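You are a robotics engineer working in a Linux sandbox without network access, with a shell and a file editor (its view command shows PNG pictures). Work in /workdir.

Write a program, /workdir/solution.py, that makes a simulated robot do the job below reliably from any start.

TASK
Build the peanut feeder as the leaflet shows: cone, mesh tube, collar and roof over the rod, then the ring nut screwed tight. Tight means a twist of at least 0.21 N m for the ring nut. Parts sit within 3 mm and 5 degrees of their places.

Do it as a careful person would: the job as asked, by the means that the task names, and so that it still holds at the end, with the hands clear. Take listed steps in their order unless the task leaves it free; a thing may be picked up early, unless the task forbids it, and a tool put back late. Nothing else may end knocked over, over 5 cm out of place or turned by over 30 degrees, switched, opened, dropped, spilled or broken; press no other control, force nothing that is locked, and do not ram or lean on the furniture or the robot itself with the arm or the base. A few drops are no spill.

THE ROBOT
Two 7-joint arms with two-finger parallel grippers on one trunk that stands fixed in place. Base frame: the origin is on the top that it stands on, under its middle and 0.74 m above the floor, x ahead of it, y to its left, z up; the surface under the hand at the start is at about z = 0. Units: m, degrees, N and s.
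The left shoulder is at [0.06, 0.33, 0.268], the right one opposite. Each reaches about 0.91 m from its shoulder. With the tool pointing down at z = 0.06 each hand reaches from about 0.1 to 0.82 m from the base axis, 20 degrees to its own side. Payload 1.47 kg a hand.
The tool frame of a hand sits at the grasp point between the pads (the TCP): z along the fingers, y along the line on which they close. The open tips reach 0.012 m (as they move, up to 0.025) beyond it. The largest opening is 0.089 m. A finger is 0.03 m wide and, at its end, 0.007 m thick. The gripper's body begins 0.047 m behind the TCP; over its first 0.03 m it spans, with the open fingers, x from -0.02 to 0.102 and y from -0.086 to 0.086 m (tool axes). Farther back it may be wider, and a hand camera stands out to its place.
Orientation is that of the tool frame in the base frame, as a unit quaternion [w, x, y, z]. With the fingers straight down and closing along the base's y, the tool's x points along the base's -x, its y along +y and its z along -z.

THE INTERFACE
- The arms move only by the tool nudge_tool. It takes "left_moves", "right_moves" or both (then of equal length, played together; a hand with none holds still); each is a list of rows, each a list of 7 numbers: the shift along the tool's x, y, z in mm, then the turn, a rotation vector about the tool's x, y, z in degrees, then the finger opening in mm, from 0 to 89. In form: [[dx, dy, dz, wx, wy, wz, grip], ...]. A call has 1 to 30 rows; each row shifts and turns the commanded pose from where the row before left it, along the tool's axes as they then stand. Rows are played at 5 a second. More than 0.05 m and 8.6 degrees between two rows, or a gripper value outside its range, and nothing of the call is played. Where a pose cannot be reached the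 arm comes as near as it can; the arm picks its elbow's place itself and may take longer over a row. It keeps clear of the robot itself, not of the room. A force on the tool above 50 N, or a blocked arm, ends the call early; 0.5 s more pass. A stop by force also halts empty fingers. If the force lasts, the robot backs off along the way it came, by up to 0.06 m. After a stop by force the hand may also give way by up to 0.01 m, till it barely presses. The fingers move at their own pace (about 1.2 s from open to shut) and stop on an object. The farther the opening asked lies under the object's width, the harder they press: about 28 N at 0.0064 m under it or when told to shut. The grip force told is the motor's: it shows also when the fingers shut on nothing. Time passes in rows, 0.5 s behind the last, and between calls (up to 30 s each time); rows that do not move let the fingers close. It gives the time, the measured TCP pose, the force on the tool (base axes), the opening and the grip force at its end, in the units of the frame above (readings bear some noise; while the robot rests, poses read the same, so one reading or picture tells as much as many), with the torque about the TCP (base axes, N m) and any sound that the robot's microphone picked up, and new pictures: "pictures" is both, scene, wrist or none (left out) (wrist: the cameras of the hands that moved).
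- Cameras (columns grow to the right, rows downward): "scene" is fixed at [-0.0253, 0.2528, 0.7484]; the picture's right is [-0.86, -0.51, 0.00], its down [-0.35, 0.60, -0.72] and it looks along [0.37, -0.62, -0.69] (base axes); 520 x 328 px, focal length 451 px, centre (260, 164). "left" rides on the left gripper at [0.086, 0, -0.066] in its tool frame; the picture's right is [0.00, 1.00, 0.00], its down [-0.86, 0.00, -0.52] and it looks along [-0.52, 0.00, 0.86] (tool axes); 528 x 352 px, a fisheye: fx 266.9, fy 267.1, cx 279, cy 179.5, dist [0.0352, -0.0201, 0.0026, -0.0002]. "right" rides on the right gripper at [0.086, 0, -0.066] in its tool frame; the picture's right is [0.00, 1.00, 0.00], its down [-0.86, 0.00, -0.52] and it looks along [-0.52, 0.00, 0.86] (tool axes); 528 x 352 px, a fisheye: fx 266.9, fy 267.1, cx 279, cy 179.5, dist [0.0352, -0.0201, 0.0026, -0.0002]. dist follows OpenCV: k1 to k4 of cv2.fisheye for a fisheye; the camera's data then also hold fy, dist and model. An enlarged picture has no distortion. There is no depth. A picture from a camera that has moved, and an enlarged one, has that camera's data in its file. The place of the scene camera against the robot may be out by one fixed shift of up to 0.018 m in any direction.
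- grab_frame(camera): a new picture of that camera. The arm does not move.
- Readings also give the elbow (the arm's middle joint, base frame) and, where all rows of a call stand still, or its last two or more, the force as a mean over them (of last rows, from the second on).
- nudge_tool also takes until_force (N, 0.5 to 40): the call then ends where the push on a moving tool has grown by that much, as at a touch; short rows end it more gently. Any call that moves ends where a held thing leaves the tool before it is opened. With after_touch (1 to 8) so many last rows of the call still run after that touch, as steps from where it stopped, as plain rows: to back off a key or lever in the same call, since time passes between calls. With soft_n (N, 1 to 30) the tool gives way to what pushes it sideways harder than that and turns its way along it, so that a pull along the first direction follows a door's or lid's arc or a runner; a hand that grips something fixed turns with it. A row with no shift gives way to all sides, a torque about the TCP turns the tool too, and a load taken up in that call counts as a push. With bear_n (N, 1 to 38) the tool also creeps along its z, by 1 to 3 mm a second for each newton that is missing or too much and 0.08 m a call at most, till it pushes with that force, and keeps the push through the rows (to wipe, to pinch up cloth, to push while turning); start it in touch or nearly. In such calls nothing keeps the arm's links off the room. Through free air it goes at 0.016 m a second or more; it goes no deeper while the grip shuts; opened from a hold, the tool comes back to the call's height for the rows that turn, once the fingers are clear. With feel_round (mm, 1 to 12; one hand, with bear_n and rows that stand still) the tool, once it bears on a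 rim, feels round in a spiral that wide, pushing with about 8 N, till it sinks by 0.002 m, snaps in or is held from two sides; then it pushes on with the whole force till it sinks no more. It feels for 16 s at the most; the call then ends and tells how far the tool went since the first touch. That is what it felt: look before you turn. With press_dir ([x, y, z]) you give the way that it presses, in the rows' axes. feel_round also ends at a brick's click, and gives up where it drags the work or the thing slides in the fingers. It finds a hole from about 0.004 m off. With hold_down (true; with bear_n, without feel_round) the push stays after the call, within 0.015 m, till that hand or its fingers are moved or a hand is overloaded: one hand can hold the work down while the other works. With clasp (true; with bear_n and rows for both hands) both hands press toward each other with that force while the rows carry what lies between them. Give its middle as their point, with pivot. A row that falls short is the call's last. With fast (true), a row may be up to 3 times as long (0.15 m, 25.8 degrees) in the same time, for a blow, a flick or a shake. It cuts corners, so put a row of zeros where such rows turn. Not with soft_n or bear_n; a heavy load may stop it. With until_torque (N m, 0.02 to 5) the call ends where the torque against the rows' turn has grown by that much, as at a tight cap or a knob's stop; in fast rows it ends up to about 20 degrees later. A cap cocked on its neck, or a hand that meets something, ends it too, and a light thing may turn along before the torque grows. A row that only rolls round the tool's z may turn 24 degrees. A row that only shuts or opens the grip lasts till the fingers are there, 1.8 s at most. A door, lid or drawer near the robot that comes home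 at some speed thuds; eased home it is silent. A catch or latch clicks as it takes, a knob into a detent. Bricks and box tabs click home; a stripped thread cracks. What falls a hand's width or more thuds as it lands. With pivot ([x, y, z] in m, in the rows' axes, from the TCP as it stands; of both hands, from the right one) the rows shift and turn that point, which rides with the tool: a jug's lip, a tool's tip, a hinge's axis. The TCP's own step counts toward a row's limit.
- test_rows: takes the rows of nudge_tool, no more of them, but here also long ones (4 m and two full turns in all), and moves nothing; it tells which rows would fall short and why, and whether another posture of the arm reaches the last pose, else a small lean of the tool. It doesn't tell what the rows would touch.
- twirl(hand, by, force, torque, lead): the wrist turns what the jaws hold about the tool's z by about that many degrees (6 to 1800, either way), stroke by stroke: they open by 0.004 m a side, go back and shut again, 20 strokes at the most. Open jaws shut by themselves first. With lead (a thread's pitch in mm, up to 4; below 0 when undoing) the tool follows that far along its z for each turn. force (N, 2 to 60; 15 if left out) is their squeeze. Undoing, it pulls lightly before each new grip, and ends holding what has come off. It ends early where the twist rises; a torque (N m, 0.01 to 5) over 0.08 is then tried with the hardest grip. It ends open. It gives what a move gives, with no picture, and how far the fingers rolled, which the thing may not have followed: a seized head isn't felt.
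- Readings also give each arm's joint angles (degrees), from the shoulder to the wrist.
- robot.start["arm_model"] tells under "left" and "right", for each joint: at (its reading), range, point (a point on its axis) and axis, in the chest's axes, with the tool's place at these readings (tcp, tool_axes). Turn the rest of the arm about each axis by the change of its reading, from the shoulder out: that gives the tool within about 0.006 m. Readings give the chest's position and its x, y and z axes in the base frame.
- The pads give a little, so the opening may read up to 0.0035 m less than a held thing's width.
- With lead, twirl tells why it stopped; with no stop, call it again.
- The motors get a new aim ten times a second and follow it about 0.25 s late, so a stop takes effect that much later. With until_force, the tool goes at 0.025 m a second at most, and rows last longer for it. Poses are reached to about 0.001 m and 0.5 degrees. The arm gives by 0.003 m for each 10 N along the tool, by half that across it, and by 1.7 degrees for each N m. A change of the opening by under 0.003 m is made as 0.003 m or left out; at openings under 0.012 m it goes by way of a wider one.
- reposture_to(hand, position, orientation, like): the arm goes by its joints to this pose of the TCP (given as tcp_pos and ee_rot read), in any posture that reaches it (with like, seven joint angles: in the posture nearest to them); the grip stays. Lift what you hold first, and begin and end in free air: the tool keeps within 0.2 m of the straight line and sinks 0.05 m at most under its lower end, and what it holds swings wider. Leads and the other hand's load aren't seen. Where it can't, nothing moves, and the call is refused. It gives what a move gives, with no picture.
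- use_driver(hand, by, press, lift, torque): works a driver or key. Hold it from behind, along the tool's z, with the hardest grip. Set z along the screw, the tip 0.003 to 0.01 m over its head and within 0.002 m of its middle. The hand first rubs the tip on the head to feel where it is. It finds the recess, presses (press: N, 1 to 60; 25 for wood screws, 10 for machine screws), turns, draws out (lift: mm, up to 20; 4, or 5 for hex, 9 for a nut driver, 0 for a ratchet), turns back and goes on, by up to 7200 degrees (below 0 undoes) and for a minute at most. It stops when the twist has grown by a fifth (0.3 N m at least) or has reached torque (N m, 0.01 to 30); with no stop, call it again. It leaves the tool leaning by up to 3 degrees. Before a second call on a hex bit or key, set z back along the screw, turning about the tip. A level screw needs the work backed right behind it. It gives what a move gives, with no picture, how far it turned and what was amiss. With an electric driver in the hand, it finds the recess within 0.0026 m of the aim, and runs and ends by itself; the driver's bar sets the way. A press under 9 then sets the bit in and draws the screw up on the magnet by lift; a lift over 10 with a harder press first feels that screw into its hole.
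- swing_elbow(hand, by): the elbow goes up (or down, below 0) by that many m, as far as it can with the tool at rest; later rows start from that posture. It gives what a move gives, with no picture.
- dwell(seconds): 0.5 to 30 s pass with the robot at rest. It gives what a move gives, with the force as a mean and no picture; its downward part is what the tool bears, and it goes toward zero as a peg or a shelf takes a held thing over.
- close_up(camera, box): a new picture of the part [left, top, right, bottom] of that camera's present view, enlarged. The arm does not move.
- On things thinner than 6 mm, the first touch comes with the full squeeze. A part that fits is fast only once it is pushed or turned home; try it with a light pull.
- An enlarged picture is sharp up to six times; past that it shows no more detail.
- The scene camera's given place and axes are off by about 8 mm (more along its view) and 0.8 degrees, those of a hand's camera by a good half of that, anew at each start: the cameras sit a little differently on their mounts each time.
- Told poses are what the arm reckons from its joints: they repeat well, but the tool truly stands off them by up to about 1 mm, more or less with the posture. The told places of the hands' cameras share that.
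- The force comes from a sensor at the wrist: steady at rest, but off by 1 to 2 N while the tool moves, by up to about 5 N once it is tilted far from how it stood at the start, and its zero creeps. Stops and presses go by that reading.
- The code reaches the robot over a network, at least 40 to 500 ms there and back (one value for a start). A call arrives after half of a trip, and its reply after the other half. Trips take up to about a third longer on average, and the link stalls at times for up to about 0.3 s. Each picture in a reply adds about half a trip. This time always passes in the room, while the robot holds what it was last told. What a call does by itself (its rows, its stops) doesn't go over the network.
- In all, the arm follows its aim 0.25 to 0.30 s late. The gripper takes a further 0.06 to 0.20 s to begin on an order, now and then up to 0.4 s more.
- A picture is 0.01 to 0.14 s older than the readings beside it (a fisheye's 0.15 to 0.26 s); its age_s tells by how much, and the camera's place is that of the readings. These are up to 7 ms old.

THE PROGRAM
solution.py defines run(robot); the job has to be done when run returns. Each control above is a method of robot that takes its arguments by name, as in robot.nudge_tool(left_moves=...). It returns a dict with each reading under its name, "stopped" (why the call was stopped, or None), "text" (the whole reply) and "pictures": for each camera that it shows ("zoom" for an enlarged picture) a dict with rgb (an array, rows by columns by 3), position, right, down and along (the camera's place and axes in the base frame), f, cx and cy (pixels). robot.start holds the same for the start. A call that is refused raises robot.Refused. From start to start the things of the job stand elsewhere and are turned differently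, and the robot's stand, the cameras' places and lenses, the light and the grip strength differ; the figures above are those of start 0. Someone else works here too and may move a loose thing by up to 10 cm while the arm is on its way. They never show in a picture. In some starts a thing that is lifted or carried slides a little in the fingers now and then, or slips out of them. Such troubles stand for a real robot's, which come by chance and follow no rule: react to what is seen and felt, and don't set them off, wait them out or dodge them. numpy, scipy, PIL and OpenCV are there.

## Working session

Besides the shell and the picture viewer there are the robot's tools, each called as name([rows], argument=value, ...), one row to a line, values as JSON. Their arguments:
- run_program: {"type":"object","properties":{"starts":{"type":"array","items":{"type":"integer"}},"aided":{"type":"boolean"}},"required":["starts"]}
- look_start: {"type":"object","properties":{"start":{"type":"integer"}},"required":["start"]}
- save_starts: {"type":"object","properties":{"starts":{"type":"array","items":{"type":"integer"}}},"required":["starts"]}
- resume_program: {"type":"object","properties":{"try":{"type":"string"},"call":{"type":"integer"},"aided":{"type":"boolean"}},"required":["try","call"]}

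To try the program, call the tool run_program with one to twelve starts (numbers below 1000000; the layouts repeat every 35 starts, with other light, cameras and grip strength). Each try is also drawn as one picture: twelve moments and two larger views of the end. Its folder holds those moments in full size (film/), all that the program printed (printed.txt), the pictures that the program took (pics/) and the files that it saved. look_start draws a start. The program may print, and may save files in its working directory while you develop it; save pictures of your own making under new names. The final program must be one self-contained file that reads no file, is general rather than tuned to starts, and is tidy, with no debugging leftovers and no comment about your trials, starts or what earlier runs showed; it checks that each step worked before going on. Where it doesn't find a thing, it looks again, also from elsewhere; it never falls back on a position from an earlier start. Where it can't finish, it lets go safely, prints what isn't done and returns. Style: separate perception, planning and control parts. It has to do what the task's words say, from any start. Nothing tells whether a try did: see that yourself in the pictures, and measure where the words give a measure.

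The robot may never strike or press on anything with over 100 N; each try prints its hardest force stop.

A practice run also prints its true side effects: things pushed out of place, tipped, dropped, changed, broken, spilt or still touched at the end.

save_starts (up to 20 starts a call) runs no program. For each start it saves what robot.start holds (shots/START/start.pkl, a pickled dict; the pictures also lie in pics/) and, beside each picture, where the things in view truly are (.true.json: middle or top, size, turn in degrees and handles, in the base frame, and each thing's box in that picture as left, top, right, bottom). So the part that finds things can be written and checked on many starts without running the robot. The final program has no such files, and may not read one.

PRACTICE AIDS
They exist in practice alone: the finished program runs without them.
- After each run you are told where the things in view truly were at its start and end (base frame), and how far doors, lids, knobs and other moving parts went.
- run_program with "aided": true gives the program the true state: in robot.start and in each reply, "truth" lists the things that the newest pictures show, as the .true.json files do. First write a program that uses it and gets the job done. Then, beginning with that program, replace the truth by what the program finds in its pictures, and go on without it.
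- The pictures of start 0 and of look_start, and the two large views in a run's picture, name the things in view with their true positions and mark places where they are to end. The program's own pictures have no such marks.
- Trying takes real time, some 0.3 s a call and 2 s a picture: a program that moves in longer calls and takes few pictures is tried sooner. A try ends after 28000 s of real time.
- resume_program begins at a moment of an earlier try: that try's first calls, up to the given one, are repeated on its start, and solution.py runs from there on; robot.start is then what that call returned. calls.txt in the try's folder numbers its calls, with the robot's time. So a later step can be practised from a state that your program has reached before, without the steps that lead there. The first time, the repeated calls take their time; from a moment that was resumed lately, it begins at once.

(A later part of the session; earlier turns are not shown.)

```bash
cd /workdir; cat src/50_arm.py src/55_room.py
```

```text
# ----------------------------------------------------------------------------------------------
# Planning: the arm
#
# A pose is [x, y, z, yaw, lean, bank]: the grasp point, the side on which the camera stands, how
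# far the hand leans over to that side, and how far it leans across, which tips the closing line.
# ----------------------------------------------------------------------------------------------

def tool_axes(poses):
    yaw, lean, bank = np.moveaxis(np.radians(poses)[..., -3:, None], -2, 0)
    side = np.concatenate([np.cos(yaw), np.sin(yaw), 0 * yaw], axis=-1)
    y, z = np.cross(side, UP), -np.sin(lean) * side - np.cos(lean) * UP
    return np.stack([np.cos(lean) * side - np.sin(lean) * UP,
                     np.cos(bank) * y + np.sin(bank) * z, np.cos(bank) * z - np.sin(bank) * y], axis=-1)


def tool_frame(pose):
    return Frame(np.array(pose[:3]), tool_axes(pose))


def lean_and_bank(up):
    """The hand's angles at which a direction, given in tool axes, points up."""
    return np.degrees([np.arctan2(-up[0], np.hypot(up[1], up[2])), np.arctan2(-up[1], -up[2])])


def pose_with(tool_point, at, yaw, lean, bank=0.0):
    """The pose(s) in which a point given in tool axes lies at `at`."""
    angles = np.stack(np.broadcast_arrays(yaw, lean, bank), axis=-1)
    p = at - (tool_axes(angles) @ np.asarray(tool_point)[..., None])[..., 0]
    return np.concatenate(np.broadcast_arrays(p, angles), axis=-1)


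def raised(pose, by):
    return pose + np.multiply.outer(by, [0, 0, 1, 0, 0, 0])


def yawed(pose, by):
    return pose + np.multiply.outer(by, [0, 0, 0, 1, 0, 0])


def drawn_back(pose, by):
    """The pose(s) moved back along the fingers."""
    back = np.array(pose, float)
    back[..., :3] -= by * tool_axes(back)[..., 2]
    return back


# Each link as a chain of points with a radius: the right arm with all joints at zero, from its foot.
LINKS = [
    (1, 0.050, [(0, 0, 0.268), (0, 0.08, 0.268)]),
    (2, 0.045, [(0, 0.08, 0.3), (0, 0.08, 0.37), (0, 0, 0.39), (0, 0, 0.47)]),
    (3, 0.048, [(0, 0, 0.47), (0.0525, 0, 0.561)]),
    (4, 0.045, [(0.0525, 0, 0.561), (0.0525, -0.085, 0.561), (-0.025, -0.085, 0.65), (-0.025, 0, 0.66),
                (-0.025, 0, 0.74)]),
    (5, 0.034, [(-0.025, 0, 0.74), (-0.025, -0.075, 0.82), (-0.025, -0.075, 0.9035)]),
    (6, 0.044, [(-0.025, -0.06, 0.9035), (-0.025, 0, 0.9035), (-0.101, 0, 0.88), (-0.101, 0, 0.98)]),
]


class ArmModel:
    """Kinematics of one arm, for many postures at once (joint angles in radians)."""

    def __init__(self, start, side):
        model, chest = start["arm_model"][side], np.array(start["chest position"])
        self.limits = np.radians(model["range"])
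        self.points, self.axes = model["point"] + chest, unit(np.array(model["axis"], float))
        self.tool = Frame(model["tcp"] + chest, Rotation.from_matrix(np.transpose(model["tool_axes"])).as_matrix())
        R, t = (a[0] for a in self.links(-np.radians([model["at"]])))
        self.points = np.einsum("jab,jb->ja", R[:7], self.points) + t[:7]
        self.axes = np.einsum("jab,jb->ja", R[:7], self.axes)
        self.tool = Frame(t[7], R[7]) @ self.tool
        self.foot = self.points[0] * [1, 1, 0]
        self.shoulder_height = self.points[1, 2]
        spheres = [(link, radius, *p) for link, radius, chain in LINKS for a, b in zip(chain, chain[1:])
                   for p in np.linspace(a, b, int(np.linalg.norm(np.subtract(a, b)) / 0.04) + 2)]
        spheres = np.unique(np.round(spheres, 4), axis=0)
        self.sphere_links, self.sphere_radii = spheres[:, 0].astype(int), spheres[:, 1]
        self.sphere_middles = spheres[:, 2:] + self.foot

    def links(self, q):
        """Rotation and shift of each link from where it is with all joints at zero."""
        R, t = [np.tile(np.eye(3), (len(q), 1, 1))], [np.zeros((len(q), 3))]
        for point, axis, angle in zip(self.points, self.axes, q.T):
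            K = np.cross(np.eye(3), axis)
            joint = np.eye(3) + np.multiply.outer(np.sin(angle), K) + np.multiply.outer(1 - np.cos(angle), K @ K)
            t.append(t[-1] + (R[-1] @ (point - joint @ point)[..., None])[..., 0])
            R.append(R[-1] @ joint)
        return np.stack(R, axis=1), np.stack(t, axis=1)

    def follow(self, q, poses, rounds=3, elbow=None):
        """The least joint motion that takes the tool to the poses, and by how much it falls short.

        With `elbow`, the elbow is also put that far to the left of the plane of shoulder and wrist.
        """
        wanted = tool_axes(poses)
        for _ in range(rounds):
            R, t = self.links(q)
            p = R[:, 7] @ self.tool.p + t[:, 7]
            twist = 0.5 * np.cross(R[:, 7] @ self.tool.R, wanted, axis=1).sum(axis=2)
            error = np.hstack([poses[:, :3] - p, twist])
            short = np.linalg.norm(error * [1, 1, 1, 0.2, 0.2, 0.2], axis=1)
            axes = np.einsum("njab,jb->nja", R[:, :7], self.axes)
            joints = np.einsum("njab,jb->nja", R[:, :7], self.points) + t[:, :7]
            Jt = np.concatenate([np.cross(axes, p[:, None] - joints), axes], axis=2)
            if elbow is not None:
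                left = unit(np.cross(UP, joints[:, 5] - self.foot))
                slope = np.einsum("nja,na->nj", np.cross(axes, joints[:, 3:4] - joints), left) * (np.arange(7) < 3)
                Jt = np.concatenate([Jt, slope[..., None]], axis=2)
                error = np.column_stack([error, elbow - self.elbow_offset(q)])
            step = Jt @ np.linalg.solve(Jt.transpose(0, 2, 1) @ Jt + 2e-5 * np.eye(error.shape[1]), error[..., None])
            q = q + np.clip(step[..., 0], -0.4, 0.4)
        return q, short

    def elbow_offset(self, q):
        R, t = self.links(q)
        elbow, wrist = (R[:, j] @ self.points[j] + t[:, j] - self.foot for j in (3, 5))
        return np.sum(elbow * unit(np.cross(UP, wrist)), axis=1)

    def swivels(self, q, poses, elbow):
        """Postures on the way from `q` to those with the same poses and the elbow at another offset."""
        for offset in np.linspace(self.elbow_offset(q), elbow, 9)[1:]:
            q = self.follow(q, poses, elbow=offset)[0]
            yield q

    def at_rest(self, azimuth):
        """Postures with the elbow up and the hand pointing down, and their poses."""
        q = np.tile(np.radians([0, -10, 0, 120, 0, 70, 0]), (len(azimuth), 1))
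        q[:, 0] = np.radians(azimuth)
        R, t = self.links(q)
        return q, np.column_stack([R[:, 7] @ self.tool.p + t[:, 7], np.outer(azimuth, [1, 0, 0])])

    def joint_room(self, q):
        """Degrees left to the nearest joint limit."""
        return np.degrees(np.minimum(q - self.limits[:, 0], self.limits[:, 1] - q).min(axis=1))

    def spheres(self, q):
        R, t = self.links(q)
        return np.einsum("nsab,sb->nsa", R[:, self.sphere_links], self.sphere_middles) + t[:, self.sphere_links]

    def polar(self, poses):
        out = np.array(poses, float)
        offset = out[..., :3] - self.foot
        out[..., 0], out[..., 1] = np.hypot(offset[..., 0], offset[..., 1]), bearing(offset)
        return out

    def cartesian(self, polar):
        out = np.array(polar, float)
        angle = np.radians(polar[..., 1])
        out[..., 0] = self.foot[0] + polar[..., 0] * np.cos(angle)
        out[..., 1] = self.foot[1] + polar[..., 0] * np.sin(angle)
        return out

    def between(self, a, b, share):
        """Poses on the way from `a` to `b` that swings round the arm's foot."""
        return self.cartesian((1 - share) * self.polar(a) + share * self.polar(b))


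# ----------------------------------------------------------------------------------------------
# Planning: what is in the way
# ----------------------------------------------------------------------------------------------

LEFT_PARKED = np.array([0.35, 0.33, 0.36, 200.0, 0.0, 0.0])
ELBOW_OFFSETS = (0.0, 0.1, -0.1, 0.2, -0.2, 0.27)
TIGHT, BLOCKED = 3.0, 100.0


def segment_distance(points, a, b):
    a, b = np.asarray(a, float), np.asarray(b, float)
    share = np.clip((points - a) @ (b - a) / ((b - a) @ (b - a)), 0, 1)
    return np.linalg.norm(points - a - share[..., None] * (b - a), axis=-1)


def cylinder_distance(points, foot, radius, height):
    out = np.hypot(points[..., 0] - foot[0], points[..., 1] - foot[1]) - radius
    above = points[..., 2] - height
    return np.hypot(np.maximum(out, 0), np.maximum(above, 0)) + np.minimum(np.maximum(out, above), 0)


@dataclass
class Room:
    """What is known of the surroundings.

    `places` holds the dish and the loose parts; `stack` lists what rides on the dish, with heights.
    """
    right_wall: float
    front_wall: float
    leaflets: list = field(default_factory=list)
    bare: np.ndarray = None
    places: dict = field(default_factory=dict)
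    stack: list = field(default_factory=lambda: [(DISH, 0.0), (ROD, 0.0)])

    def layers(self, shape):
        return self.stack if shape is DISH else [(shape, 0.0)]

    def bodies(self, without=None):
        return [(layer, place @ Frame(height * UP)) for shape, place in self.places.items() if shape is not without
                for layer, height in self.layers(shape)]

    def furniture_distance(self, points):
        x, y = points[..., 0], points[..., 1]
        door_frame = 0.04 * ramp(x, 0.0, -0.06)
        camera_pole = segment_distance(points, (-0.01, 0, 0), (-0.2, 0, 0.7)) - 0.06
        left_arm = segment_distance(points, (0.0, 0.36, 0.4), LEFT_PARKED[:3] + 0.1 * UP) - 0.14
        return np.min([y - self.right_wall - door_frame, self.front_wall - x, camera_pole, left_arm]
                      + [leaflet.distance(points) for leaflet in self.leaflets], axis=0)

    def parts_distance(self, points, shapes):
        """Distance to the nearest of these things, up to 0.08."""
        distance = np.full(points.shape[:-1], 0.08)
        for shape in set(shapes) & set(self.places):
            for layer, height in self.layers(shape):
                local = self.places[shape].inner(points) - height * UP
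                near = np.linalg.norm(local - layer.middle, axis=-1) < layer.reach + 0.08
                distance[near] = np.minimum(distance[near], layer.distance(local[near]))
        return distance

    def spots_for(self, shape, fallen):
        """Points of the table where a part may be; only one that has fallen may lie on another."""
        spots = GRID[(GRID[..., 0] > -0.06) & (GRID[..., 1] < 0.25)]
        spots = spots[(spots[:, 0] < self.front_wall) & (spots[:, 1] > self.right_wall)]
        for other, place in self.places.items():
            if other is not shape and not fallen:
                gap = np.linalg.norm((spots - place.outer(other.middle))[:, :2], axis=1)
                spots = spots[gap > 0.8 * max(other.radius, shape.radius)]
        return spots

    def clearings(self, foot, near, radius):
        """A few points of bare table, each with a cost: best are roomy ones, close by and in easy reach of the arm."""
        space = cv2.distanceTransform(self.bare.astype(np.uint8), cv2.DIST_L2, 3)[::3, ::3].ravel() * CELL
        spots = GRID[::3, ::3].reshape(-1, 3)
        space = np.min([space, self.parts_distance(spots + 0.01 * UP, self.places),
                        self.furniture_distance(spots) - 0.06], axis=0)
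        costs = 200 * np.maximum(min(radius + 0.04, 0.08) - space, 0) + 3 * np.linalg.norm((spots - near)[:, :2], axis=1)
        costs += 30 * np.maximum(np.abs(np.linalg.norm(spots - foot, axis=1) - 0.31) - 0.07, 0)
        for _ in range(4):
            best = np.argmin(costs)
            yield spots[best], costs[best]
            costs[np.linalg.norm(spots - spots[best], axis=1) < 0.06] = np.inf


@dataclass
class Load:
    """What the hand is like on a stretch: its opening, and what it holds and where (in tool axes)."""
    opening: float
    shape: Shape = None
    seat: Frame = None

    def spheres(self):
        if self.shape is None:
            return np.zeros((0, 4))
        size = min(self.shape.radius, self.shape.height / 2)
        middles = [(self.shape.radius - size) * heading(angle) + z * UP for angle in range(0, 360, 45)
                   for z in np.linspace(size, self.shape.height - size, 3)]
        middles = self.seat.outer(np.unique(np.round(middles, 4), axis=0))
        return np.column_stack([middles, np.full(len(middles), 1.15 * size)])

    @property
    def upright(self):
        """The hand's lean and bank at which the held part stands upright."""
        return lean_and_bank(self.seat.R[:, 2])

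    def depth(self, poses):
        """How far hand and load reach down below the grasp point."""
        spheres = np.vstack([hand_spheres(self.opening), self.spheres()])
        return (spheres[:, 3] - tool_axes(poses)[..., 2, :] @ spheres[:, :3].T).max(axis=-1)


class Planner:
    """Chooses ways for the whole arm by playing many candidates on its model."""

    def __init__(self, arm, room):
        self.arm, self.room = arm, room

    def passing_height(self, load, poses):
        """The height of the grasp point at which hand and load pass above the feeder."""
        top = max(height + shape.height for shape, height in self.room.stack)
        return top + load.depth(poses) + (0.025 if load.shape else 0.012)

    def slacks(self, q, poses, load, touching=()):
        """For each posture, the room to spare on several counts (below 0: too tight).

        The pads and the load may meet the things in `touching`.
        """
        arm, room = self.arm, self.room
        local = np.vstack([hand_spheres(load.opening), load.spheres()])
        hand = np.einsum("nab,sb->nsa", tool_axes(poses), local[:, :3]) + poses[:, None, :3]
        links = arm.spheres(q)
        outer, inner = arm.sphere_links >= 5, arm.sphere_links <= 2
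        front = np.concatenate([hand, links[:, outer]], axis=1)
        radii = np.concatenate([local[:, 3], arm.sphere_radii[outer]])
        body = np.ones(len(radii), bool)
        body[:PAD_SPHERES] = body[len(local) - len(load.spheres()):len(local)] = False
        column = np.minimum(cylinder_distance(front, arm.foot, 0.048, arm.shoulder_height),
                            cylinder_distance(front, arm.foot, 0.066, 0.012))
        upper_arm = np.linalg.norm(front[:, PAD_SPHERES:, None] - links[:, None, inner], axis=-1)
        upper_arm -= radii[PAD_SPHERES:, None] + arm.sphere_radii[inner]
        return {
            "arm and furniture": (room.furniture_distance(links) - arm.sphere_radii).min(axis=1) - 0.01,
            "hand and furniture": (room.furniture_distance(hand) - local[:, 3]).min(axis=1) - 0.005,
            "hand and parts": 2 * ((room.parts_distance(front, set(room.places) - set(touching)) - radii).min(axis=1) - 0.003),
            "hand and its work": 8 * (room.parts_distance(front[:, body], touching) - radii[body]).min(axis=1),
            "hand and table": 3 * ((front[:, body, 2] - radii[body]).min(axis=1) - 0.002),
            "hand and column": (column - radii).min(axis=1) - 0.005,
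            "hand and upper arm": upper_arm.min(axis=(1, 2)),
            "joints": 0.003 * (arm.joint_room(q) - 3),
        }

    def least_slack(self, q, poses, load, touching=(), grace=0.0):
        return np.min(np.array(list(self.slacks(q, poses, load, touching).values())) + grace, axis=0)

    def play(self, q, ways, load, touching=(), grace=0.0):
        """Follow ways (candidate, corner, pose) from `q`: the end postures and the least slack on each."""
        q = np.array(np.broadcast_to(q, (len(ways), 7)))
        least = np.ones(len(ways))
        for a, b in zip(ways.transpose(1, 0, 2), ways.transpose(1, 0, 2)[1:]):
            size = np.abs(self.arm.polar(b) - self.arm.polar(a)) / [0.05, 15, 0.05, 18, 15, 15]
            steps = np.maximum(np.ceil(size.max(axis=1)), 1)
            for step in range(1, int(steps.max()) + 1):
                i = np.flatnonzero((step <= steps) & (least > -0.03))
                if len(i):
                    poses = self.arm.between(a[i], b[i], step / steps[i, None])
                    q[i], short = self.arm.follow(q[i], poses)
                    slack = self.least_slack(q[i], poses, load, touching, grace)
                    least[i] = np.minimum(least[i], np.where(short < 0.004, slack, -1.0))
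        return q, least

    def rate(self, stretches, load, touching=()):
        """The cost of each stretch of corners; if all are tight, other elbow places are tried."""
        first = self.arm.polar(stretches[:, 0])
        stretches = np.concatenate([stretches[:, :1], stretches], axis=1)
        stretches[..., 3] -= (first[:, 3] - first[:, 1] - wrap(first[:, 3] - first[:, 1]))[:, None]
        q, rest = self.arm.at_rest(first[:, 1])
        for share in np.linspace(0, 1, 9)[1:]:
            q, _ = self.arm.follow(q, self.arm.between(rest, stretches[:, 0], share), rounds=2)
        costs = tightness(self.play(q, stretches, load, touching)[1])
        for elbow in ELBOW_OFFSETS if costs.min() > TIGHT else ():
            swivelled = self.arm.follow(q, stretches[:, 0], rounds=8, elbow=elbow)[0]
            costs = np.minimum(costs, 1 + tightness(self.play(swivelled, stretches, load, touching)[1]))
        return costs

    def ways(self, start, goal, load):
        """Candidate corners from `start` to `goal` that pass above everything on the table."""
        a, b = self.arm.polar(start), self.arm.polar(goal)
        b[3] = b[1] + wrap(b[3] - b[1])
        yaws = [b[3]] if abs(b[3] - b[1]) < 150 else [b[3], b[3] - 360 * np.sign(b[3] - b[1])]
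        heights = self.passing_height(load, np.linspace(a, b, 5))
        for yaw, radius, extra, timing in itertools.product(yaws, (None, 0.24, 0.32, 0.4), (0.0, 0.08), (0, 1, 2)):
            b[3] = yaw
            first, second = a.copy(), b.copy()
            if timing == 1:
                first[3:] = a[1] + b[3] - b[1], *b[4:]
            if timing == 2:
                second[3:] = b[1] + a[3] - a[1], *a[4:]
            for corner in (first, second):
                corner[0] = radius or corner[0]
                corner[2] = max(corner[2], heights.max() + extra)
            yield self.arm.cartesian(np.array([a, raised(a, max(heights[0] - a[2], 0)), first, second, b]))

    def route(self, q, start, stretches, costs, load, touching=()):
        """The best safe route to the beginning of one of the stretches.

        Returns postures that first swing the elbow (often none), the corners, and the stretch's number.
        Where the arm already stands too tight, a route may be as tight, but no worse.
        """
        grace = np.maximum(0.004 - np.array(list(self.slacks(q[None], start[None], load).values())), 0)
        options = [(way, yawed(stretches[i], way[-1, 3] - stretches[i, 0, 3]), i)
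                   for i in np.argsort(costs)[:6] for way in self.ways(start, stretches[i, 0], load)]
        ways, stretches, numbers = map(np.array, zip(*options))
        change = np.abs(np.diff(ways, axis=1))
        seconds = np.maximum(np.linalg.norm(change[..., :3], axis=-1) / 0.17, np.linalg.norm(change[..., 3:], axis=-1) / 35)
        best = BLOCKED, None
        for elbow in (None, *ELBOW_OFFSETS):
            swing, extra = [], 0.0
            if elbow is not None:
                swing = np.vstack(list(self.arm.swivels(q[None], start[None], elbow)))
                extra = 1 + tightness(self.least_slack(swing, np.tile(start, (len(swing), 1)), load, grace=grace).min())
            if extra < BLOCKED:
                arrived, on_way = self.play(swing[-1] if len(swing) else q, ways, load, grace=grace)
                tight = tightness(on_way) + 0.5 * tightness(self.play(arrived, stretches, load, touching)[1])
                total = costs[numbers] + tight + extra + 0.05 * seconds.sum(axis=1)
                i = np.argmin(total)
                if total[i] < best[0]:
                    best = total[i], (swing, ways[i, 1:], numbers[i])
                if tight[i] < TIGHT and total[i] < costs.min() + 2 * TIGHT:
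                    break
        if best[1] is None:
            raise NoWay("no safe way for the arm")
        return best[1]

    def climbed(self, poses, load, slant=1.0):
        """The poses taken up to passing height, `slant` times as slantwise as the fingers point, or as is wise."""
        height = np.maximum(self.passing_height(load, poses) - poses[..., 2], 0.01)[..., None]
        back = -tool_axes(poses)[..., 2]
        aside = slant * back[..., :2] / np.maximum(back[..., 2:], 0.75)
        return poses + height * np.concatenate([aside, np.broadcast_to([1, 0, 0, 0], (*aside.shape[:-1], 4))], axis=-1)

    def way_up(self, q, start, load):
        """Corners that take the hand from the table to passing height: straight up, or along the fingers."""
        clear = raised(start, 0.02)
        ways = np.array([[clear, self.climbed(clear, load, slant)] for slant in (0, 0.5, 1)])
        q = self.arm.follow(q[None], clear[None])[0]
        return ways[np.argmin(tightness(self.play(q, ways, load)[1]) + [0, 0.2, 0.4])]


def tightness(slack):
    """The cost of having little room to spare."""
    return 4 * ramp(slack, 0.04, 0.0) ** 2 + (slack <= 0) * (3 - slack) * BLOCKED
```

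```bash
cd /workdir; cat src/60_grips.py src/70_hand.py
```

```text
# ----------------------------------------------------------------------------------------------
# Planning: how to take a part and bring it to the rod
# ----------------------------------------------------------------------------------------------

YAWS = np.arange(-180.0, 180.0, 15.0)
PAD_HALF_WIDTH = 0.015
LAST_STRETCH = 0.05
RELEASE = 0.016
CLEAR_OF_RING = 0.04
STROKE = 90.0
DETOUR = 12.0


@dataclass
class Grip:
    """The fingers on one of a part's handles, with the hand at a yaw and a lean."""
    part: Part
    handle: Handle
    yaw: float
    lean: float

    @property
    def opening(self):
        return self.handle.width + (0.013 if self.part is NUT else 0.02)

    @property
    def fit_for_rod(self):
        return self.handle is self.part.handles[0]

    def angles(self, place):
        """The hand's angles, squared up to the part unless that stands on end and is round."""
        if self.part is not NUT and on_end(place):
            return self.yaw, self.lean, 0.0
        facing = bearing(place.R[:, 0 if self.part is NUT else 2])
        return self.yaw + wrap(facing - self.yaw, 45), self.lean, 0.0

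    def seatings(self, place):
        """Poses for the shut fingers, and how well the handle lies on the pads in each.

        That is below 0 where the fingers would meet the table or the rest of the part.
        """
        handle, tip, angles = self.handle, finger_reach(self.handle.width), self.angles(place)
        contacts = place.outer(np.outer(np.linspace(*handle.span, 5), UP))
        if handle.kind == "ends":
            contacts[:, 2] = 0.003
        across, depth = np.meshgrid(np.arange(-0.016, 0.0161, 0.001), np.arange(0, 0.0145, 0.0005))
        poses = pose_with(np.column_stack([across.ravel(), 0 * across.ravel(), tip - depth.ravel()]), contacts[2], *angles)
        R = tool_axes(angles)
        edges = [(x, 0) for x in np.linspace(-1, 1, 13)] + [(x, back) for x in (-1, 1) for back in (0.004, 0.01, 0.018)]
        outline = poses[:, None, :3] + np.array([(PAD_HALF_WIDTH * x, handle.width / 2 + 0.001, tip - back) for x, back in edges]) @ R.T
        clear = (outline[..., 2].min(axis=1) > 0.0004) & (self.part.distance(place.inner(outline)).min(axis=1) > 0.0009)
        local = (contacts - poses[:, None, :3]) @ R
        margins = np.minimum(PAD_HALF_WIDTH - np.abs(local[..., 0]), tip - local[..., 2])
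        return poses, np.where(clear, np.sqrt(np.clip(margins / 0.009, 0, 1)).mean(axis=1) - np.abs(across.ravel()) - depth.ravel(), -1)

    def pose(self, place):
        poses, firmness = self.seatings(place)
        return poses[np.argmax(firmness)]

    def firmness(self, place):
        return self.seatings(place)[1].max()


class Pinch(Grip):
    """The fingers above and below the rim of an overturned roof."""

    def seatings(self, place):
        (r1, z1), (r0, z0) = self.part.profile[1:3]
        spoke = place.inner(place.p + heading(self.yaw + self.lean)) if on_end(place) else place.R[2]
        spoke = unit(spoke * [1, 1, 0])
        rim, outward = place.outer(r1 * spoke + z1 / 2 * UP), place.R @ unit((r1 - r0) * spoke + (z1 - z0) * UP)
        yaw = self.yaw + wrap(bearing(place.R @ spoke) - self.lean - self.yaw)
        _, _, bank = np.degrees(np.arctan2(outward @ heading(yaw - 90), outward[2])) * UP
        return pose_with([0, 0, finger_reach(0) - 0.018], rim, yaw, 0.0, bank)[None], np.ones(1)


def on_end(place):
    return abs(place.R[2, 2]) > 0.9


def possible_grips(part, place):
    """Families of grips; in each the part sits alike in the hand."""
    standing, facing = place.tilt < 45, bearing(place.R[:, 0 if part is NUT else 2])
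    leans = (-30, -15, 0, 10, 20, 28, 35, 42, 50) if standing else (-60, -52, -45, -35, -25, -15, -8, 0, 8, 15, 25, 35, 45)
    families = []
    for handle in part.handles[:1] if standing else part.handles:
        if handle.kind == "shell":
            families += [[Pinch(part, handle, yaw - side, side) for yaw in (YAWS if on_end(place) else [bearing(place.R[:, 2] * -place.R[2, 2])])]
                         for side in (-90, 90)]
        elif part is not NUT and on_end(place):
            families += [[Grip(part, handle, yaw, lean) for yaw in YAWS] for lean in leans]
        else:
            first = facing + 90 * (part is NUT and handle.kind != "ends")
            families += [[Grip(part, handle, yaw, lean)] for yaw in (first, first + 180) for lean in leans]
    return families


def descents(planner, load, at, yaws, lean, bank):
    """Stretches that bring the held part's foot straight down to a point."""
    poses = pose_with(load.seat.p, at, yaws, lean, bank)
    return np.stack([planner.climbed(raised(poses, 0.015), load, slant=0), poses], axis=1)


def threadings(planner, load):
    """Stretches that bring the held part upright down the rod to its seat, and their costs."""
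    seat = planner.room.places[DISH].outer(load.shape.seat * UP)
    stretches = descents(planner, load, seat, YAWS, *load.upright)
    opened = Load(load.shape.handles[0].width + RELEASE, load.shape, load.seat)
    return stretches, planner.rate(stretches, opened, [DISH])


def turnings(load, grip):
    """The hand's leans and banks for laying a part down, with a cost for not laying it as it usually rests."""
    angles = np.array([(0, 0, a) if isinstance(grip, Pinch) else (0, a, 0) for a in range(-70, 71, 5)], float)
    ups = tool_axes(angles)[:, 2] @ load.seat.R
    usual = load.shape.lying(load.shape.rests[0], 0).R[2]
    costs = np.degrees(np.arccos(np.clip(np.maximum(ups @ usual, ups @ (usual * [1, -1, 1])), -1, 1))) / 12
    return angles[:, 1:], costs + (np.abs(angles).max(axis=1) / 50) ** 2


def grip_choices(planner, part):
    """Grips on a part with their approaches and costs; those that do not reach the rod cost `DETOUR` more."""
    place, choices = planner.room.places[part], []
    for family in possible_grips(part, place):
        grip, firmness = family[0], family[0].firmness(place)
        if firmness < 0.25:
            continue
        poses, hand = np.array([grip.pose(place) for grip in family]), Load(grip.opening)
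        near = drawn_back(poses, LAST_STRETCH)
        stretches = np.stack([planner.climbed(near, hand), near, poses], axis=1)
        costs = planner.rate(stretches, hand, [part]) + 8 * max(0.7 - firmness, 0)
        load = Load(grip.opening, part, tool_frame(poses[0]).inverse() @ place)
        onward = DETOUR + turnings(load, grip)[1].min() + 2 * (grip.handle.kind == "ends")
        if costs.min() < BLOCKED and grip.fit_for_rod and abs(load.upright[1]) < 45:
            onward = min(threadings(planner, load)[1].min(), onward)
        if place.tilt < 45:
            costs += abs(grip.lean - part.lean) / 12
        elif grip.fit_for_rod:
            costs += abs(abs(grip.lean) - part.lean) / 10 + 2 * (load.upright[0] > 0)
        choices += zip(family, stretches, costs + onward)
    if not choices:
        raise NoWay(f"the fingers find no hold on the {part.name}")
    grips, stretches, costs = zip(*choices)
    return grips, np.array(stretches), np.array(costs)


def layings(planner, load, grip, near):
    """Stretches that set the held part down in a clearing, turned so that it is easy to take again."""
    shape, (tilts, tilt_costs) = load.shape, turnings(load, grip)
    stretches, costs = [], []
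    for (clearing, cost), k in itertools.product(planner.room.clearings(planner.arm.foot, near, shape.reach),
                                                 np.argsort(tilt_costs)[:7:2]):
        rest = Frame(np.zeros(3), tool_axes([0, *tilts[k]]) @ load.seat.R)
        foot = -(rest.R @ shape.middle) * [1, 1, 0] - (shape.skin() @ rest.R[2]).min() * UP
        stretches.append(descents(planner, load, clearing + np.array([turn(yaw * UP) @ foot for yaw in YAWS]), YAWS, *tilts[k]))
        astray = wrap(bearing(rest.R[:, 2]) + YAWS - bearing(clearing - planner.arm.foot))
        costs.append(cost + tilt_costs[k] + (shape is NUT) * np.abs(astray) / 30)
    stretches = np.concatenate(stretches)
    stretches = np.concatenate([stretches, drawn_back(stretches[:, 1:], 0.03)], axis=1)
    return stretches, np.concatenate(costs) + planner.rate(stretches, load)


def screwing_pose(feeder, yaw, foot_height):
    """The hand above the nut, its fingertips just clear of the nut's body."""
    return pose_with([0, 0, finger_reach(0.005)], feeder.outer((foot_height + NUT.profile[-1, 1] + 0.002) * UP), yaw, 0.0)


def strokes(planner):
    """Stretches that come down over the nut and turn through one stroke, and their costs."""
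    poses = screwing_pose(planner.room.places[DISH], YAWS, NUT.seat)
    stretches = np.stack([raised(poses, 0.06), poses, yawed(poses, -STROKE)], axis=1)
    return stretches, planner.rate(stretches, Load(CLEAR_OF_RING), [DISH])


def viewpoints(planner, camera, load, point, yaw, lean, distance, above_axis):
    """Poses that show a point `above_axis` degrees up in the picture; they cost more the less they are as wished."""
    turns, leans, nearer = np.array(list(itertools.product(
        range(-180, 180, 20), (0, -12, 12, -25, 25, -45), (0, 0.06, -0.05, -0.1)))).T
    ray = turn([above_axis, 0, 0])[:, 2]
    poses = pose_with(camera.outer(np.outer(distance - nearer, ray)), point, yaw + turns, lean + leans)
    high = poses[:, 2] > planner.passing_height(load, poses)
    cramped = ramp(planner.arm.polar(poses)[:, 0], 0.18, 0.05) + ramp(poses[:, 0] - planner.arm.foot[0], 0.02, -0.1)
    costs = np.abs(turns) / 50 + np.abs(leans) / 15 + np.abs(nearer) * 8 + 3 * cramped
    return poses[high, None], costs[high] + planner.rate(poses[high, None], load)


# ----------------------------------------------------------------------------------------------
# Control
# ----------------------------------------------------------------------------------------------

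IDLE_OPENING = 0.014
PRESS = 25.0
TIGHT_TWIST = 0.32


class Hand:
    """One arm's readings and moves."""

    def __init__(self, robot, side, arm):
        self.robot, self.side, self.arm = robot, side, arm
        self.pose = np.array([0, 0, 0, -180.0 if side == "right" else 180.0, 0, 0])
        self.note(robot.start)
        self.asked_opening = min(self.opening, 0.089)
        self.held = None

    @property
    def load(self):
        return self.held or Load(self.asked_opening)

    def note(self, reply):
        def read(name):
            return np.array(reply[f"{self.side}_{name}"], float)

        self.reply = reply
        self.frame = Frame(read("tcp_pos"), Rotation.from_quat(np.roll(read("ee_rot"), -1)).as_matrix())
        yaw = self.pose[3] + wrap(bearing(self.frame.R[:, 0]) - self.pose[3])
        self.pose = np.array([*self.frame.p, yaw, *lean_and_bank(self.frame.R[2])])
        self.q = np.radians(read("joint angles"))
        self.force, self.torque = read("contact_force"), read("ft_torque")
        self.opening = float(read("grip_width"))
        return reply["stopped"]

    def rows(self, poses):
        rows, last = [], self.frame
        for frame in map(tool_frame, poses):
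            step = last.inverse() @ frame
            spin = Rotation.from_matrix(step.R).as_rotvec(degrees=True)
            rows.append([*(1000 * step.p).tolist(), *spin.tolist(), 1000 * float(self.asked_opening)])
            last = frame
        return rows

    def send(self, rows, **options):
        return self.note(self.robot.nudge_tool(**{f"{self.side}_moves": rows}, **options))

    def follow(self, poses, **options):
        """Go through the poses; returns why the arm stopped early, or None."""
        for first in range(0, len(poses), 30):
            some = poses[first:first + 30]
            rows = self.rows(some)
            self.pose[3] = some[len(some) // 2][3]
            stopped = self.send(rows, **options)
            if stopped:
                return stopped
        return None

    def steps(self, corners, shift=0.035, spin=7.0):
        """Poses from here through the corners, swinging round the arm's foot."""
        poses = [self.pose]
        for corner in corners:
            fine = self.arm.between(poses[-1], corner, np.linspace(0, 1, 21)[:, None])
            change = np.abs(np.diff(fine, axis=0)).max(axis=0) * 20
            count = int(max(np.linalg.norm(change[:3]) / shift, np.linalg.norm(change[3:]) / spin)) + 1
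            poses += list(self.arm.between(poses[-1], corner, np.arange(1, count + 1)[:, None] / count))
        return poses[1:]

    def line(self, pose, shift=0.03, **options):
        """Go straight to a pose nearby."""
        change = pose - self.pose
        change[3] = wrap(change[3])
        count = int(max(np.linalg.norm(change[:3]) / shift, np.linalg.norm(change[3:]) / 7.0)) + 1
        return self.follow(np.linspace(self.pose, self.pose + change, count + 1)[1:], **options)

    def is_at(self, pose, within=0.004):
        return np.linalg.norm((pose - self.pose)[:3]) < within and np.abs(wrap((pose - self.pose)[3:])).max() < 2

    def roll(self, angle, step, shift=(0, 0, 0), **options):
        """Turn about the fingers' direction, clockwise seen from behind."""
        count = max(int(np.ceil(abs(angle) / step)), 2)
        rows = np.tile([0, 0, 0, 0, 0, angle / count, 1000 * self.asked_opening], (count, 1))
        rows[0, :3] = 1000 * np.asarray(shift) @ self.frame.R
        return self.send(rows.tolist(), **options)

    def swing_through(self, postures):
        """Go through postures that share the present pose; returns why the arm did not, or None."""
        position, orientation = (self.reply[f"{self.side}_{name}"] for name in ("tcp_pos", "ee_rot"))
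        for k, q in enumerate(postures, 1):
            if np.degrees(np.abs(q - self.q).max()) > (12 if k < len(postures) else 4):
                try:
                    self.note(self.robot.reposture_to(hand=self.side, position=position, orientation=orientation,
                                                      like=np.degrees(q).tolist()))
                except self.robot.Refused as refusal:
                    return str(refusal)
        return None

    def set_fingers(self, opening):
        self.asked_opening = opening
        self.send([[0.0] * 6 + [1000 * float(opening)]])
```

```bash
cd /workdir; cat src/75_eyes.py src/77_scout.py src/80_moves.py
```

```text
class Eyes:
    """The hand's camera: takes pictures and keeps the correction of its mount."""

    def __init__(self, robot, hand):
        self.robot, self.hand = robot, hand
        data = robot.start["pictures"][hand.side]
        self.wood = wood_colour(data["rgb"])
        self.mount = Frame(np.zeros(3))
        self.certainty = np.diag(np.repeat([0.006, np.radians(0.8)], 3) ** -2.0)
        self.first = self.develop(data)
        self.told_in_hand = hand.frame.inverse() @ self.first.told

    def develop(self, data):
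        picture = Picture(data, self.mount, self.wood)
        margin = 0.0006 + 2 * np.sqrt(np.linalg.inv(self.certainty).diagonal()[:3].max())
        for box in finger_boxes(self.hand.opening, min(margin, 0.007)):
            picture.cover(self.hand.frame.outer(box))
        return picture

    @property
    def in_hand(self):
        return self.told_in_hand @ self.mount

    def picture(self):
        return self.develop(self.robot.grab_frame(camera=self.hand.side)["pictures"][self.hand.side])

    def close_up(self, bodies, margin):
        """An enlarged picture that takes in the bodies, given as (shape, place)."""
        lens = self.first.lens
        points = np.vstack([place.outer(shape.skin(margin)) for shape, place in bodies])
        uv = np.clip(lens.project((self.hand.frame @ self.in_hand).inner(points)), 0, lens.size)
        size = np.clip(np.ptp(uv, axis=0).max(), 60, lens.size.min())
        corner = np.clip((uv.min(axis=0) + uv.max(axis=0) - size) / 2, 0, lens.size - size)
        reply = self.robot.close_up(camera=self.hand.side, box=[int(v) for v in (*corner, *(corner + size))])
        return self.develop(reply["pictures"]["zoom"])

    def fit(self, things, pictures, reach, obstacles=(), shifts=()):
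        return Fit(things, pictures, self.mount, self.certainty, obstacles).run(reach, shifts)


class Scout:
    """Keeps the room's record of the parts up to date, from where the hand stands."""
    GOOD_MATCH = 0.4

    def __init__(self, eyes, room):
        self.eyes, self.hand, self.room = eyes, eyes.hand, room
        self.close_ups = {}

    def held(self):
        load = self.hand.held
        return [(load.shape, self.hand.frame @ load.seat)] if load else []

    def standing(self, shape, place, doubt):
        """A thing on the table, free to slide and turn."""
        upright = place.tilt < 45
        return Thing(self.room.layers(shape), place,
                     (doubt, doubt, 0.0007, 0.3, 0.3, 0.01) if upright and shape is not NUT else (doubt, doubt, 0.0007, 1, 1, 15),
                     measured=(DISH, ROD, ROOF) if shape is DISH else None)

    def confirm(self, shape, place, doubt=0.006):
        """Measure a thing in a close-up, if it is about at `place`."""
        thing = self.standing(shape, place, doubt)
        picture = self.eyes.close_up(thing.bodies(), doubt + 0.004)
        self.eyes.fit([thing], [picture], doubt, self.room.bodies(without=shape) + self.held())
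        if thing.match < self.GOOD_MATCH:
            return False
        self.room.places[shape], self.close_ups[shape] = thing.place, picture
        return True

    def look(self, tilts=1):
        """Take a picture, and find in it the parts that are missing or have been moved."""
        picture = self.eyes.picture()
        for shape, place in self.held():
            picture.cover(place.outer(shape.skin(0.002)))
        away = [shape for shape, _ in self.room.stack[1:] + self.held()]
        for shape in (s for s in (DISH, CONE, COLLAR, ROOF, TUBE, NUT) if s not in away):
            spots, known = self.room.spots_for(shape), self.room.places.get(shape)
            if known:
                middle = known.outer(shape.middle) * [1, 1, 0]
                gaps = np.linalg.norm(spots - middle, axis=1)
                here = spot(picture, self.room.layers(shape), spots[gaps < 0.012], [round(known.tilt)])
                if next(here, [0])[0] > 0.3:
                    continue
                spots = spots[(gaps > 0.012) & (gaps < 0.14)]
            for score, place in itertools.islice(spot(picture, self.room.layers(shape), spots, shape.rests[:tilts]), 3):
                if score < (0.55 if known and shape is not TUBE else 0.4) or self.confirm(shape, place):
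                    break
        return picture

    def calibrate(self, pictures, places):
        """Correct the camera's mount from close-ups of the dish from several sides, and its place in each."""
        dish = Thing(self.room.stack, Frame(np.mean(places, axis=0) * [1, 1, 0]), (0.02, 0.02, 0.0003, 0.05, 0.05, 0.01))
        shifts = [dish.place.p - place + picture.camera.p - (picture.told @ self.eyes.mount).p
                  for picture, place in zip(pictures, places)]
        fit = self.eyes.fit([dish], pictures, 0.006, self.room.bodies(without=DISH), shifts)
        if dish.match < self.GOOD_MATCH:
            return False
        self.eyes.mount, self.eyes.certainty = fit.new_mount, fit.new_certainty
        for shape, picture in self.close_ups.items():
            old_camera, place = picture.camera, self.room.places[shape]
            new_camera = picture.told @ self.eyes.mount
            ray = new_camera.R @ old_camera.inner(place.p)
            thing = self.standing(shape, Frame(new_camera.p + ray * (place.p[2] - new_camera.p[2]) / ray[2], place.R), 0.004)
            self.eyes.fit([thing], [picture], 0.003)
            self.room.places[shape] = thing.place
        return True

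    def measure_in_hand(self, picture):
        """The held part as a fitted thing; it may have slid or swung between the pads."""
        load, frame = self.hand.held, self.hand.frame
        gripped = frame @ load.seat @ Frame(load.shape.hold * UP)
        sideways = 3 if load.shape is NUT else 1
        for drops, swings in (((0, 0.005, 0.01, 0.015), (-4, 4)), ((0, 0.006), range(-120, 121, 12))):
            guesses = [Thing([(load.shape, -load.shape.hold)], Frame(gripped.p - drop * UP, turn(swing * frame.R[:, 1]) @ gripped.R),
                             (0.003, 0.0005, 0.003, sideways, 4, sideways), frame.R)
                       for drop in drops for swing in swings]
            best = max(guesses, key=lambda guess: self.eyes.fit([guess], [picture], 0.006).score)
            if best.match > self.GOOD_MATCH:
                return best
        raise Trouble(f"the {load.shape.name} does not show in the hand as it should")

    def measure_over_rod(self):
        """Measure how the held part sits in the hand, and where the rod is."""
        load = self.hand.held
        picture = self.eyes.close_up(self.held(), 0.035)
        part, feeder = self.measure_in_hand(picture), self.standing(DISH, self.room.places[DISH], 0.001)
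        self.eyes.fit([part, feeder], [picture], 0.003)
        load.seat = self.hand.frame.inverse() @ part.bodies()[0][1]
        if feeder.match < 0.25:
            raise Trouble("the rod does not show where it should")
        self.room.places[DISH] = feeder.place

    def measure_on_feeder(self, part, height):
        """The place of a part that should be on the rod, or None if it does not show there."""
        feeder = self.standing(DISH, self.room.places[DISH], 0.004)
        feeder.layers = [layer for layer in feeder.layers if layer[0] is not part]
        seated, loose = [(part, feeder.place @ Frame(height * UP))], self.room.bodies(without=DISH)
        picture = self.eyes.close_up(seated + feeder.bodies(), 0.008)
        self.eyes.fit([feeder], [picture], 0.006, seated + loose)
        if feeder.match > self.GOOD_MATCH:
            self.room.places[DISH] = feeder.place
        top = Thing([(part, 0.0)], self.room.places[DISH] @ Frame(height * UP),
                    (0.004, 0.004, 0.0015, 2, 2, 15 if part is NUT else 0.01))
        if part is NUT:
            picture = self.eyes.close_up(top.bodies(), 0.01)
            top.place = best_turned(picture, part, top.place)
        self.eyes.fit([top], [picture], 0.005, feeder.bodies()[1:] + loose)
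        return top.place if top.match > 0.3 else None


class Mover:
    """The working hand's skills. Each checks its outcome and raises Trouble if that is wrong."""

    def __init__(self, hand, planner, scout):
        self.hand, self.planner, self.scout, self.room = hand, planner, scout, planner.room
        self.picking_lean = 0.0

    def check_hold(self):
        hand = self.hand
        if hand.held and hand.opening < hand.held.opening - 0.006:
            part, place = hand.held.shape, hand.frame @ hand.held.seat
            self.release()
            raise Slipped(part, place)

    def go(self, pose, **options):
        """A straight move in free air."""
        stopped = self.hand.line(pose, **options)
        self.check_hold()
        if stopped or not self.hand.is_at(pose):
            raise Trouble(f"the hand did not get through ({stopped or 'fell short'})")

    def rise(self):
        """Leave the table or the feeder upward."""
        hand = self.hand
        missing = self.planner.passing_height(hand.load, hand.pose[4]) - hand.pose[2]
        if missing < 0.005:
            return
        centre = hand.frame.outer(hand.held.seat.p if hand.held else [0, 0, 0.02])
        if DISH in self.room.places and np.linalg.norm((centre - self.room.places[DISH].p)[:2]) < 0.04:
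            corners = [raised(hand.pose, missing)]
        else:
            corners = self.planner.way_up(hand.q, hand.pose, hand.load, ())
        hand.follow(hand.steps(corners, shift=0.02))
        self.check_hold()

    def travel(self, stretches, costs, touching=()):
        """Go to the beginning of the best stretch that can be reached, and return its number."""
        hand, costs = self.hand, costs.copy()
        for _ in range(3):
            self.rise()
            swing, corners, number = self.planner.route(hand.q, hand.pose, stretches, costs, hand.load, touching)
            stopped = hand.swing_through(swing) or hand.follow(hand.steps(corners))
            self.check_hold()
            if not stopped and hand.is_at(corners[-1]):
                return number
            costs[number] += DETOUR
        raise Trouble("the arm does not get where it should")

    def view(self, point, yaw, lean, distance, above_axis=20):
        """Put the camera where it sees a point, as nearly in the wished way as there is room for."""
        self.travel(*viewpoints(self.planner, self.scout.eyes.in_hand, self.hand.load, point, yaw, lean, distance, above_axis))

    def view_feeder(self, yaw, lean):
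        self.view(self.room.places[DISH].outer(self.room.stack[-1][1] / 2 * UP), yaw, lean, 0.33)

    def hover_over(self, part):
        """Go above a part, making sure that it has not been moved meanwhile, and return the grip to use."""
        for _ in range(3):
            grips, stretches, costs = grip_choices(self.planner, part)
            self.rise()
            self.hand.asked_opening = grips[0].opening
            number = self.travel(stretches, costs, [part])
            before = dict(self.room.places)
            self.scout.look()
            if all(place is before.get(shape) for shape, place in self.room.places.items()):
                break
        return grips[number]

    def pick(self, part):
        """Take a part and lift it; returns the grip used."""
        hand, grip = self.hand, self.hover_over(part)
        hand.asked_opening = grip.opening
        self.go(drawn_back(grip.pose(self.room.places[part]), 0.05), until_force=10)
        if not self.scout.confirm(part, self.room.places[part]):
            raise Lost(part, self.room.places.pop(part))
        place = self.room.places[part]
        pose = grip.pose(place)
        self.go(drawn_back(pose, 0.03))
        if part is NUT and pose[2] < 0.04:
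            pose = self.feel_table(pose, grip)
        else:
            self.go(pose, shift=0.005, until_force=8)
        hand.line(pose)
        hand.set_fingers(0)
        del self.room.places[part]
        if abs(hand.opening - grip.width + 0.0005) > 0.003:
            hand.set_fingers(grip.opening)
            raise Lost(part, place)
        hand.held, self.picking_lean = Load(hand.opening, part, hand.frame.inverse() @ place), grip.lean
        self.rise()
        return grip

    def feel_table(self, pose, grip):
        """Correct the height of a pose at the table by touching it with the open fingers."""
        hand = self.hand
        self.go(raised(pose, 0.004), shift=0.005, until_force=8)
        if not hand.line(raised(pose, -0.005), shift=0.001, until_force=3):
            return pose
        growth = finger_reach(grip.width) - finger_reach(grip.opening)
        return raised(pose, hand.pose[2] - pose[2] + max(growth, 0) * np.cos(np.radians(grip.lean)))

    def lower(self, pose, careful, force):
        """Go straight down, slowly within the `careful` stretch at the end; returns whether it met something."""
        hand, stopped = self.hand, None
        if hand.pose[2] > pose[2] + careful + 0.002:
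            stopped = hand.line(raised(pose, careful), shift=0.005, until_force=force)
        stopped = stopped or hand.line(pose, shift=0.0015, until_force=force)
        self.check_hold()
        return bool(stopped)

    def release(self):
        hand = self.hand
        hand.set_fingers(min(hand.opening + RELEASE, 0.089))
        hand.held = None

    def lay_aside(self):
        """Set the held part down in a clearing, lying as it did before."""
        hand, part = self.hand, self.hand.held.shape
        stretches, costs = layings(self.planner, hand.held, self.picking_lean)
        pose = stretches[self.travel(stretches, costs), -1]
        self.lower(raised(pose, -0.004), 0.012, 3)
        place = hand.frame @ hand.held.seat
        self.release()
        tilt = min(part.rests, key=lambda rest: abs(rest - place.tilt))
        self.room.places[part] = part.lying(tilt, bearing(place.R[:, 2]) + 90).shifted(place.outer(part.middle) * [1, 1, 0])
        self.rise()

    def thread(self):
        """Bring the held part down over the rod, and let go of it on its seat."""
        hand, part = self.hand, self.hand.held.shape
        stretches, costs = threadings(self.planner, hand.held)
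        self.view_feeder(*((stretches[np.argmin(costs), 0, 3], hand.held.upright_lean) if part is not NUT else (hand.pose[3], 0)))
        self.scout.look()
        if not self.scout.confirm(DISH, self.room.places[DISH]):
            raise Lost(DISH, self.room.places.pop(DISH))
        stretches, costs = threadings(self.planner, hand.held)
        self.travel(stretches, costs, [DISH])

        self.go(self.over_rod(ROD.height + 0.03))
        for _ in range(3):
            lean = hand.held.upright_lean
            self.scout.measure_over_rod()
            if abs(hand.held.upright_lean - lean) > 10:
                raise Trouble(f"the {part.name} has swung round in the fingers")
            gap = self.lower_to_seat()
            if abs(gap) < (0.002 if part is NUT else 0.003):
                self.release()
                return
            self.go(raised(hand.pose, 0.02))
        raise Trouble(f"the {part.name} stops {1000 * gap:+.1f} mm from its seat")

    def over_rod(self, height):
        """The pose that holds the part upright on the rod's axis, with its foot at this height."""
        hand, top = self.hand, self.room.places[DISH].outer(ROD.height * UP)
        return pose_with(hand.held.seat.p, top + (height - ROD.height) * UP, hand.pose[3], hand.held.upright_lean)

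    def lower_to_seat(self):
        """Line the held part up with the rod and lower it till it rests; returns how far above its seat that is."""
        hand, part = self.hand, self.hand.held.shape
        start = self.over_rod(min(hand.frame.outer(hand.held.seat.p)[2], ROD.height + 0.006))
        self.go(start)
        hand.line(start)
        force, end = 4 if part is NUT else 7, self.over_rod(part.seat - 0.005)
        tip = self.over_rod(ROD.height - 0.012)
        met = end[2] < tip[2] < start[2] and part is not TUBE and self.lower(tip, 0.02, force)
        if not met:
            self.lower(end, 0.024 if part is TUBE else 0.013, force)
        return hand.pose[2] - self.over_rod(part.seat)[2]

    def screw(self, ring):
        """Run the nut down in quarter turns and tighten it; returns the twist reached.

        The fingers take its ring by the faces and by the rim in turn; only the faces bear the last twist.
        """
        hand, base = self.hand, self.room.places[DISH].p[2]
        hand.asked_opening = CLEAR_OF_RING
        self.travel(*strokes(self.planner), [DISH])
        last = hand.pose[3] - STROKE
        quarters, rest = divmod(bearing(ring.R[:, 0]) - last, STROKE)
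        yaw, by_faces, snug = last + rest, quarters % 2 == 0, False
        feeder, height = Frame(ring.p * [1, 1, 0] + base * UP), ring.p[2] - base
        self.go(screwing_pose(feeder, yaw, height + 0.04))
        for _ in range(int(THREAD_LENGTH / THREAD_PITCH + 3) * 4):
            self.go(screwing_pose(feeder, yaw, height), shift=0.01, until_force=8)
            idle_force, idle_twist = hand.force, hand.torque[2]
            hand.set_fingers(0)
            if abs(hand.opening - (NUT_THICKNESS if by_faces else NUT.width)) > 0.003:
                hand.set_fingers(CLEAR_OF_RING)
                raise Trouble("the fingers missed the nut's ring")
            if not (by_faces and snug):
                stopped = hand.roll(yaw - last, 12, bear_n=5, **({"until_torque": 0.08} if by_faces else {}))
                snug |= bool(stopped) or hand.torque[2] - idle_twist > 0.07
            twist = self.tighten(last, idle_force, idle_twist) if by_faces and snug else 0.0
            hand.set_fingers(CLEAR_OF_RING)
            if twist >= TIGHT_TWIST:
                return twist
            height = max(height - (yaw - hand.pose[3]) / 360 * THREAD_PITCH, NUT.seat - THREAD_LENGTH)
            yaw = hand.pose[3]
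            if yaw < last + 10:
                yaw, by_faces = yaw + STROKE, not by_faces
                hand.roll(-STROKE, 23)
        raise Trouble("the nut does not get tight")

    def tighten(self, last_yaw, idle_force, idle_twist):
        """Turn the nut while pressing on it, so that the dish cannot spin along; returns the twist reached.

        The hand gives way sideways, so as not to drag the feeder.
        """
        hand, press, twists, shifts = self.hand, PRESS, [0.0, 0.0], []

        def bear(force, angle=0.0):
            shifts.append(3e-4 * (hand.force - idle_force) * [1, 1, 0])
            hand.roll(angle, 2, shifts[-1], bear_n=force)

        for force in np.linspace(0, press, 6)[1:]:
            bear(force)
        while min(twists[-2:]) < TIGHT_TWIST and hand.pose[3] > last_yaw - 10 and len(twists) < 30:
            bear(press, 3 if twists[-1] < TIGHT_TWIST else 1)
            twists.append(hand.torque[2] - idle_twist)
            if twists[-1] > 0.15:
                press = min(press + 1.5, 36)
        for force in np.linspace(press, 1, 4)[1:]:
            hand.roll(0, 2, -np.sum(shifts, axis=0) / 3, bear_n=force)
        return min(twists[-2:])
```

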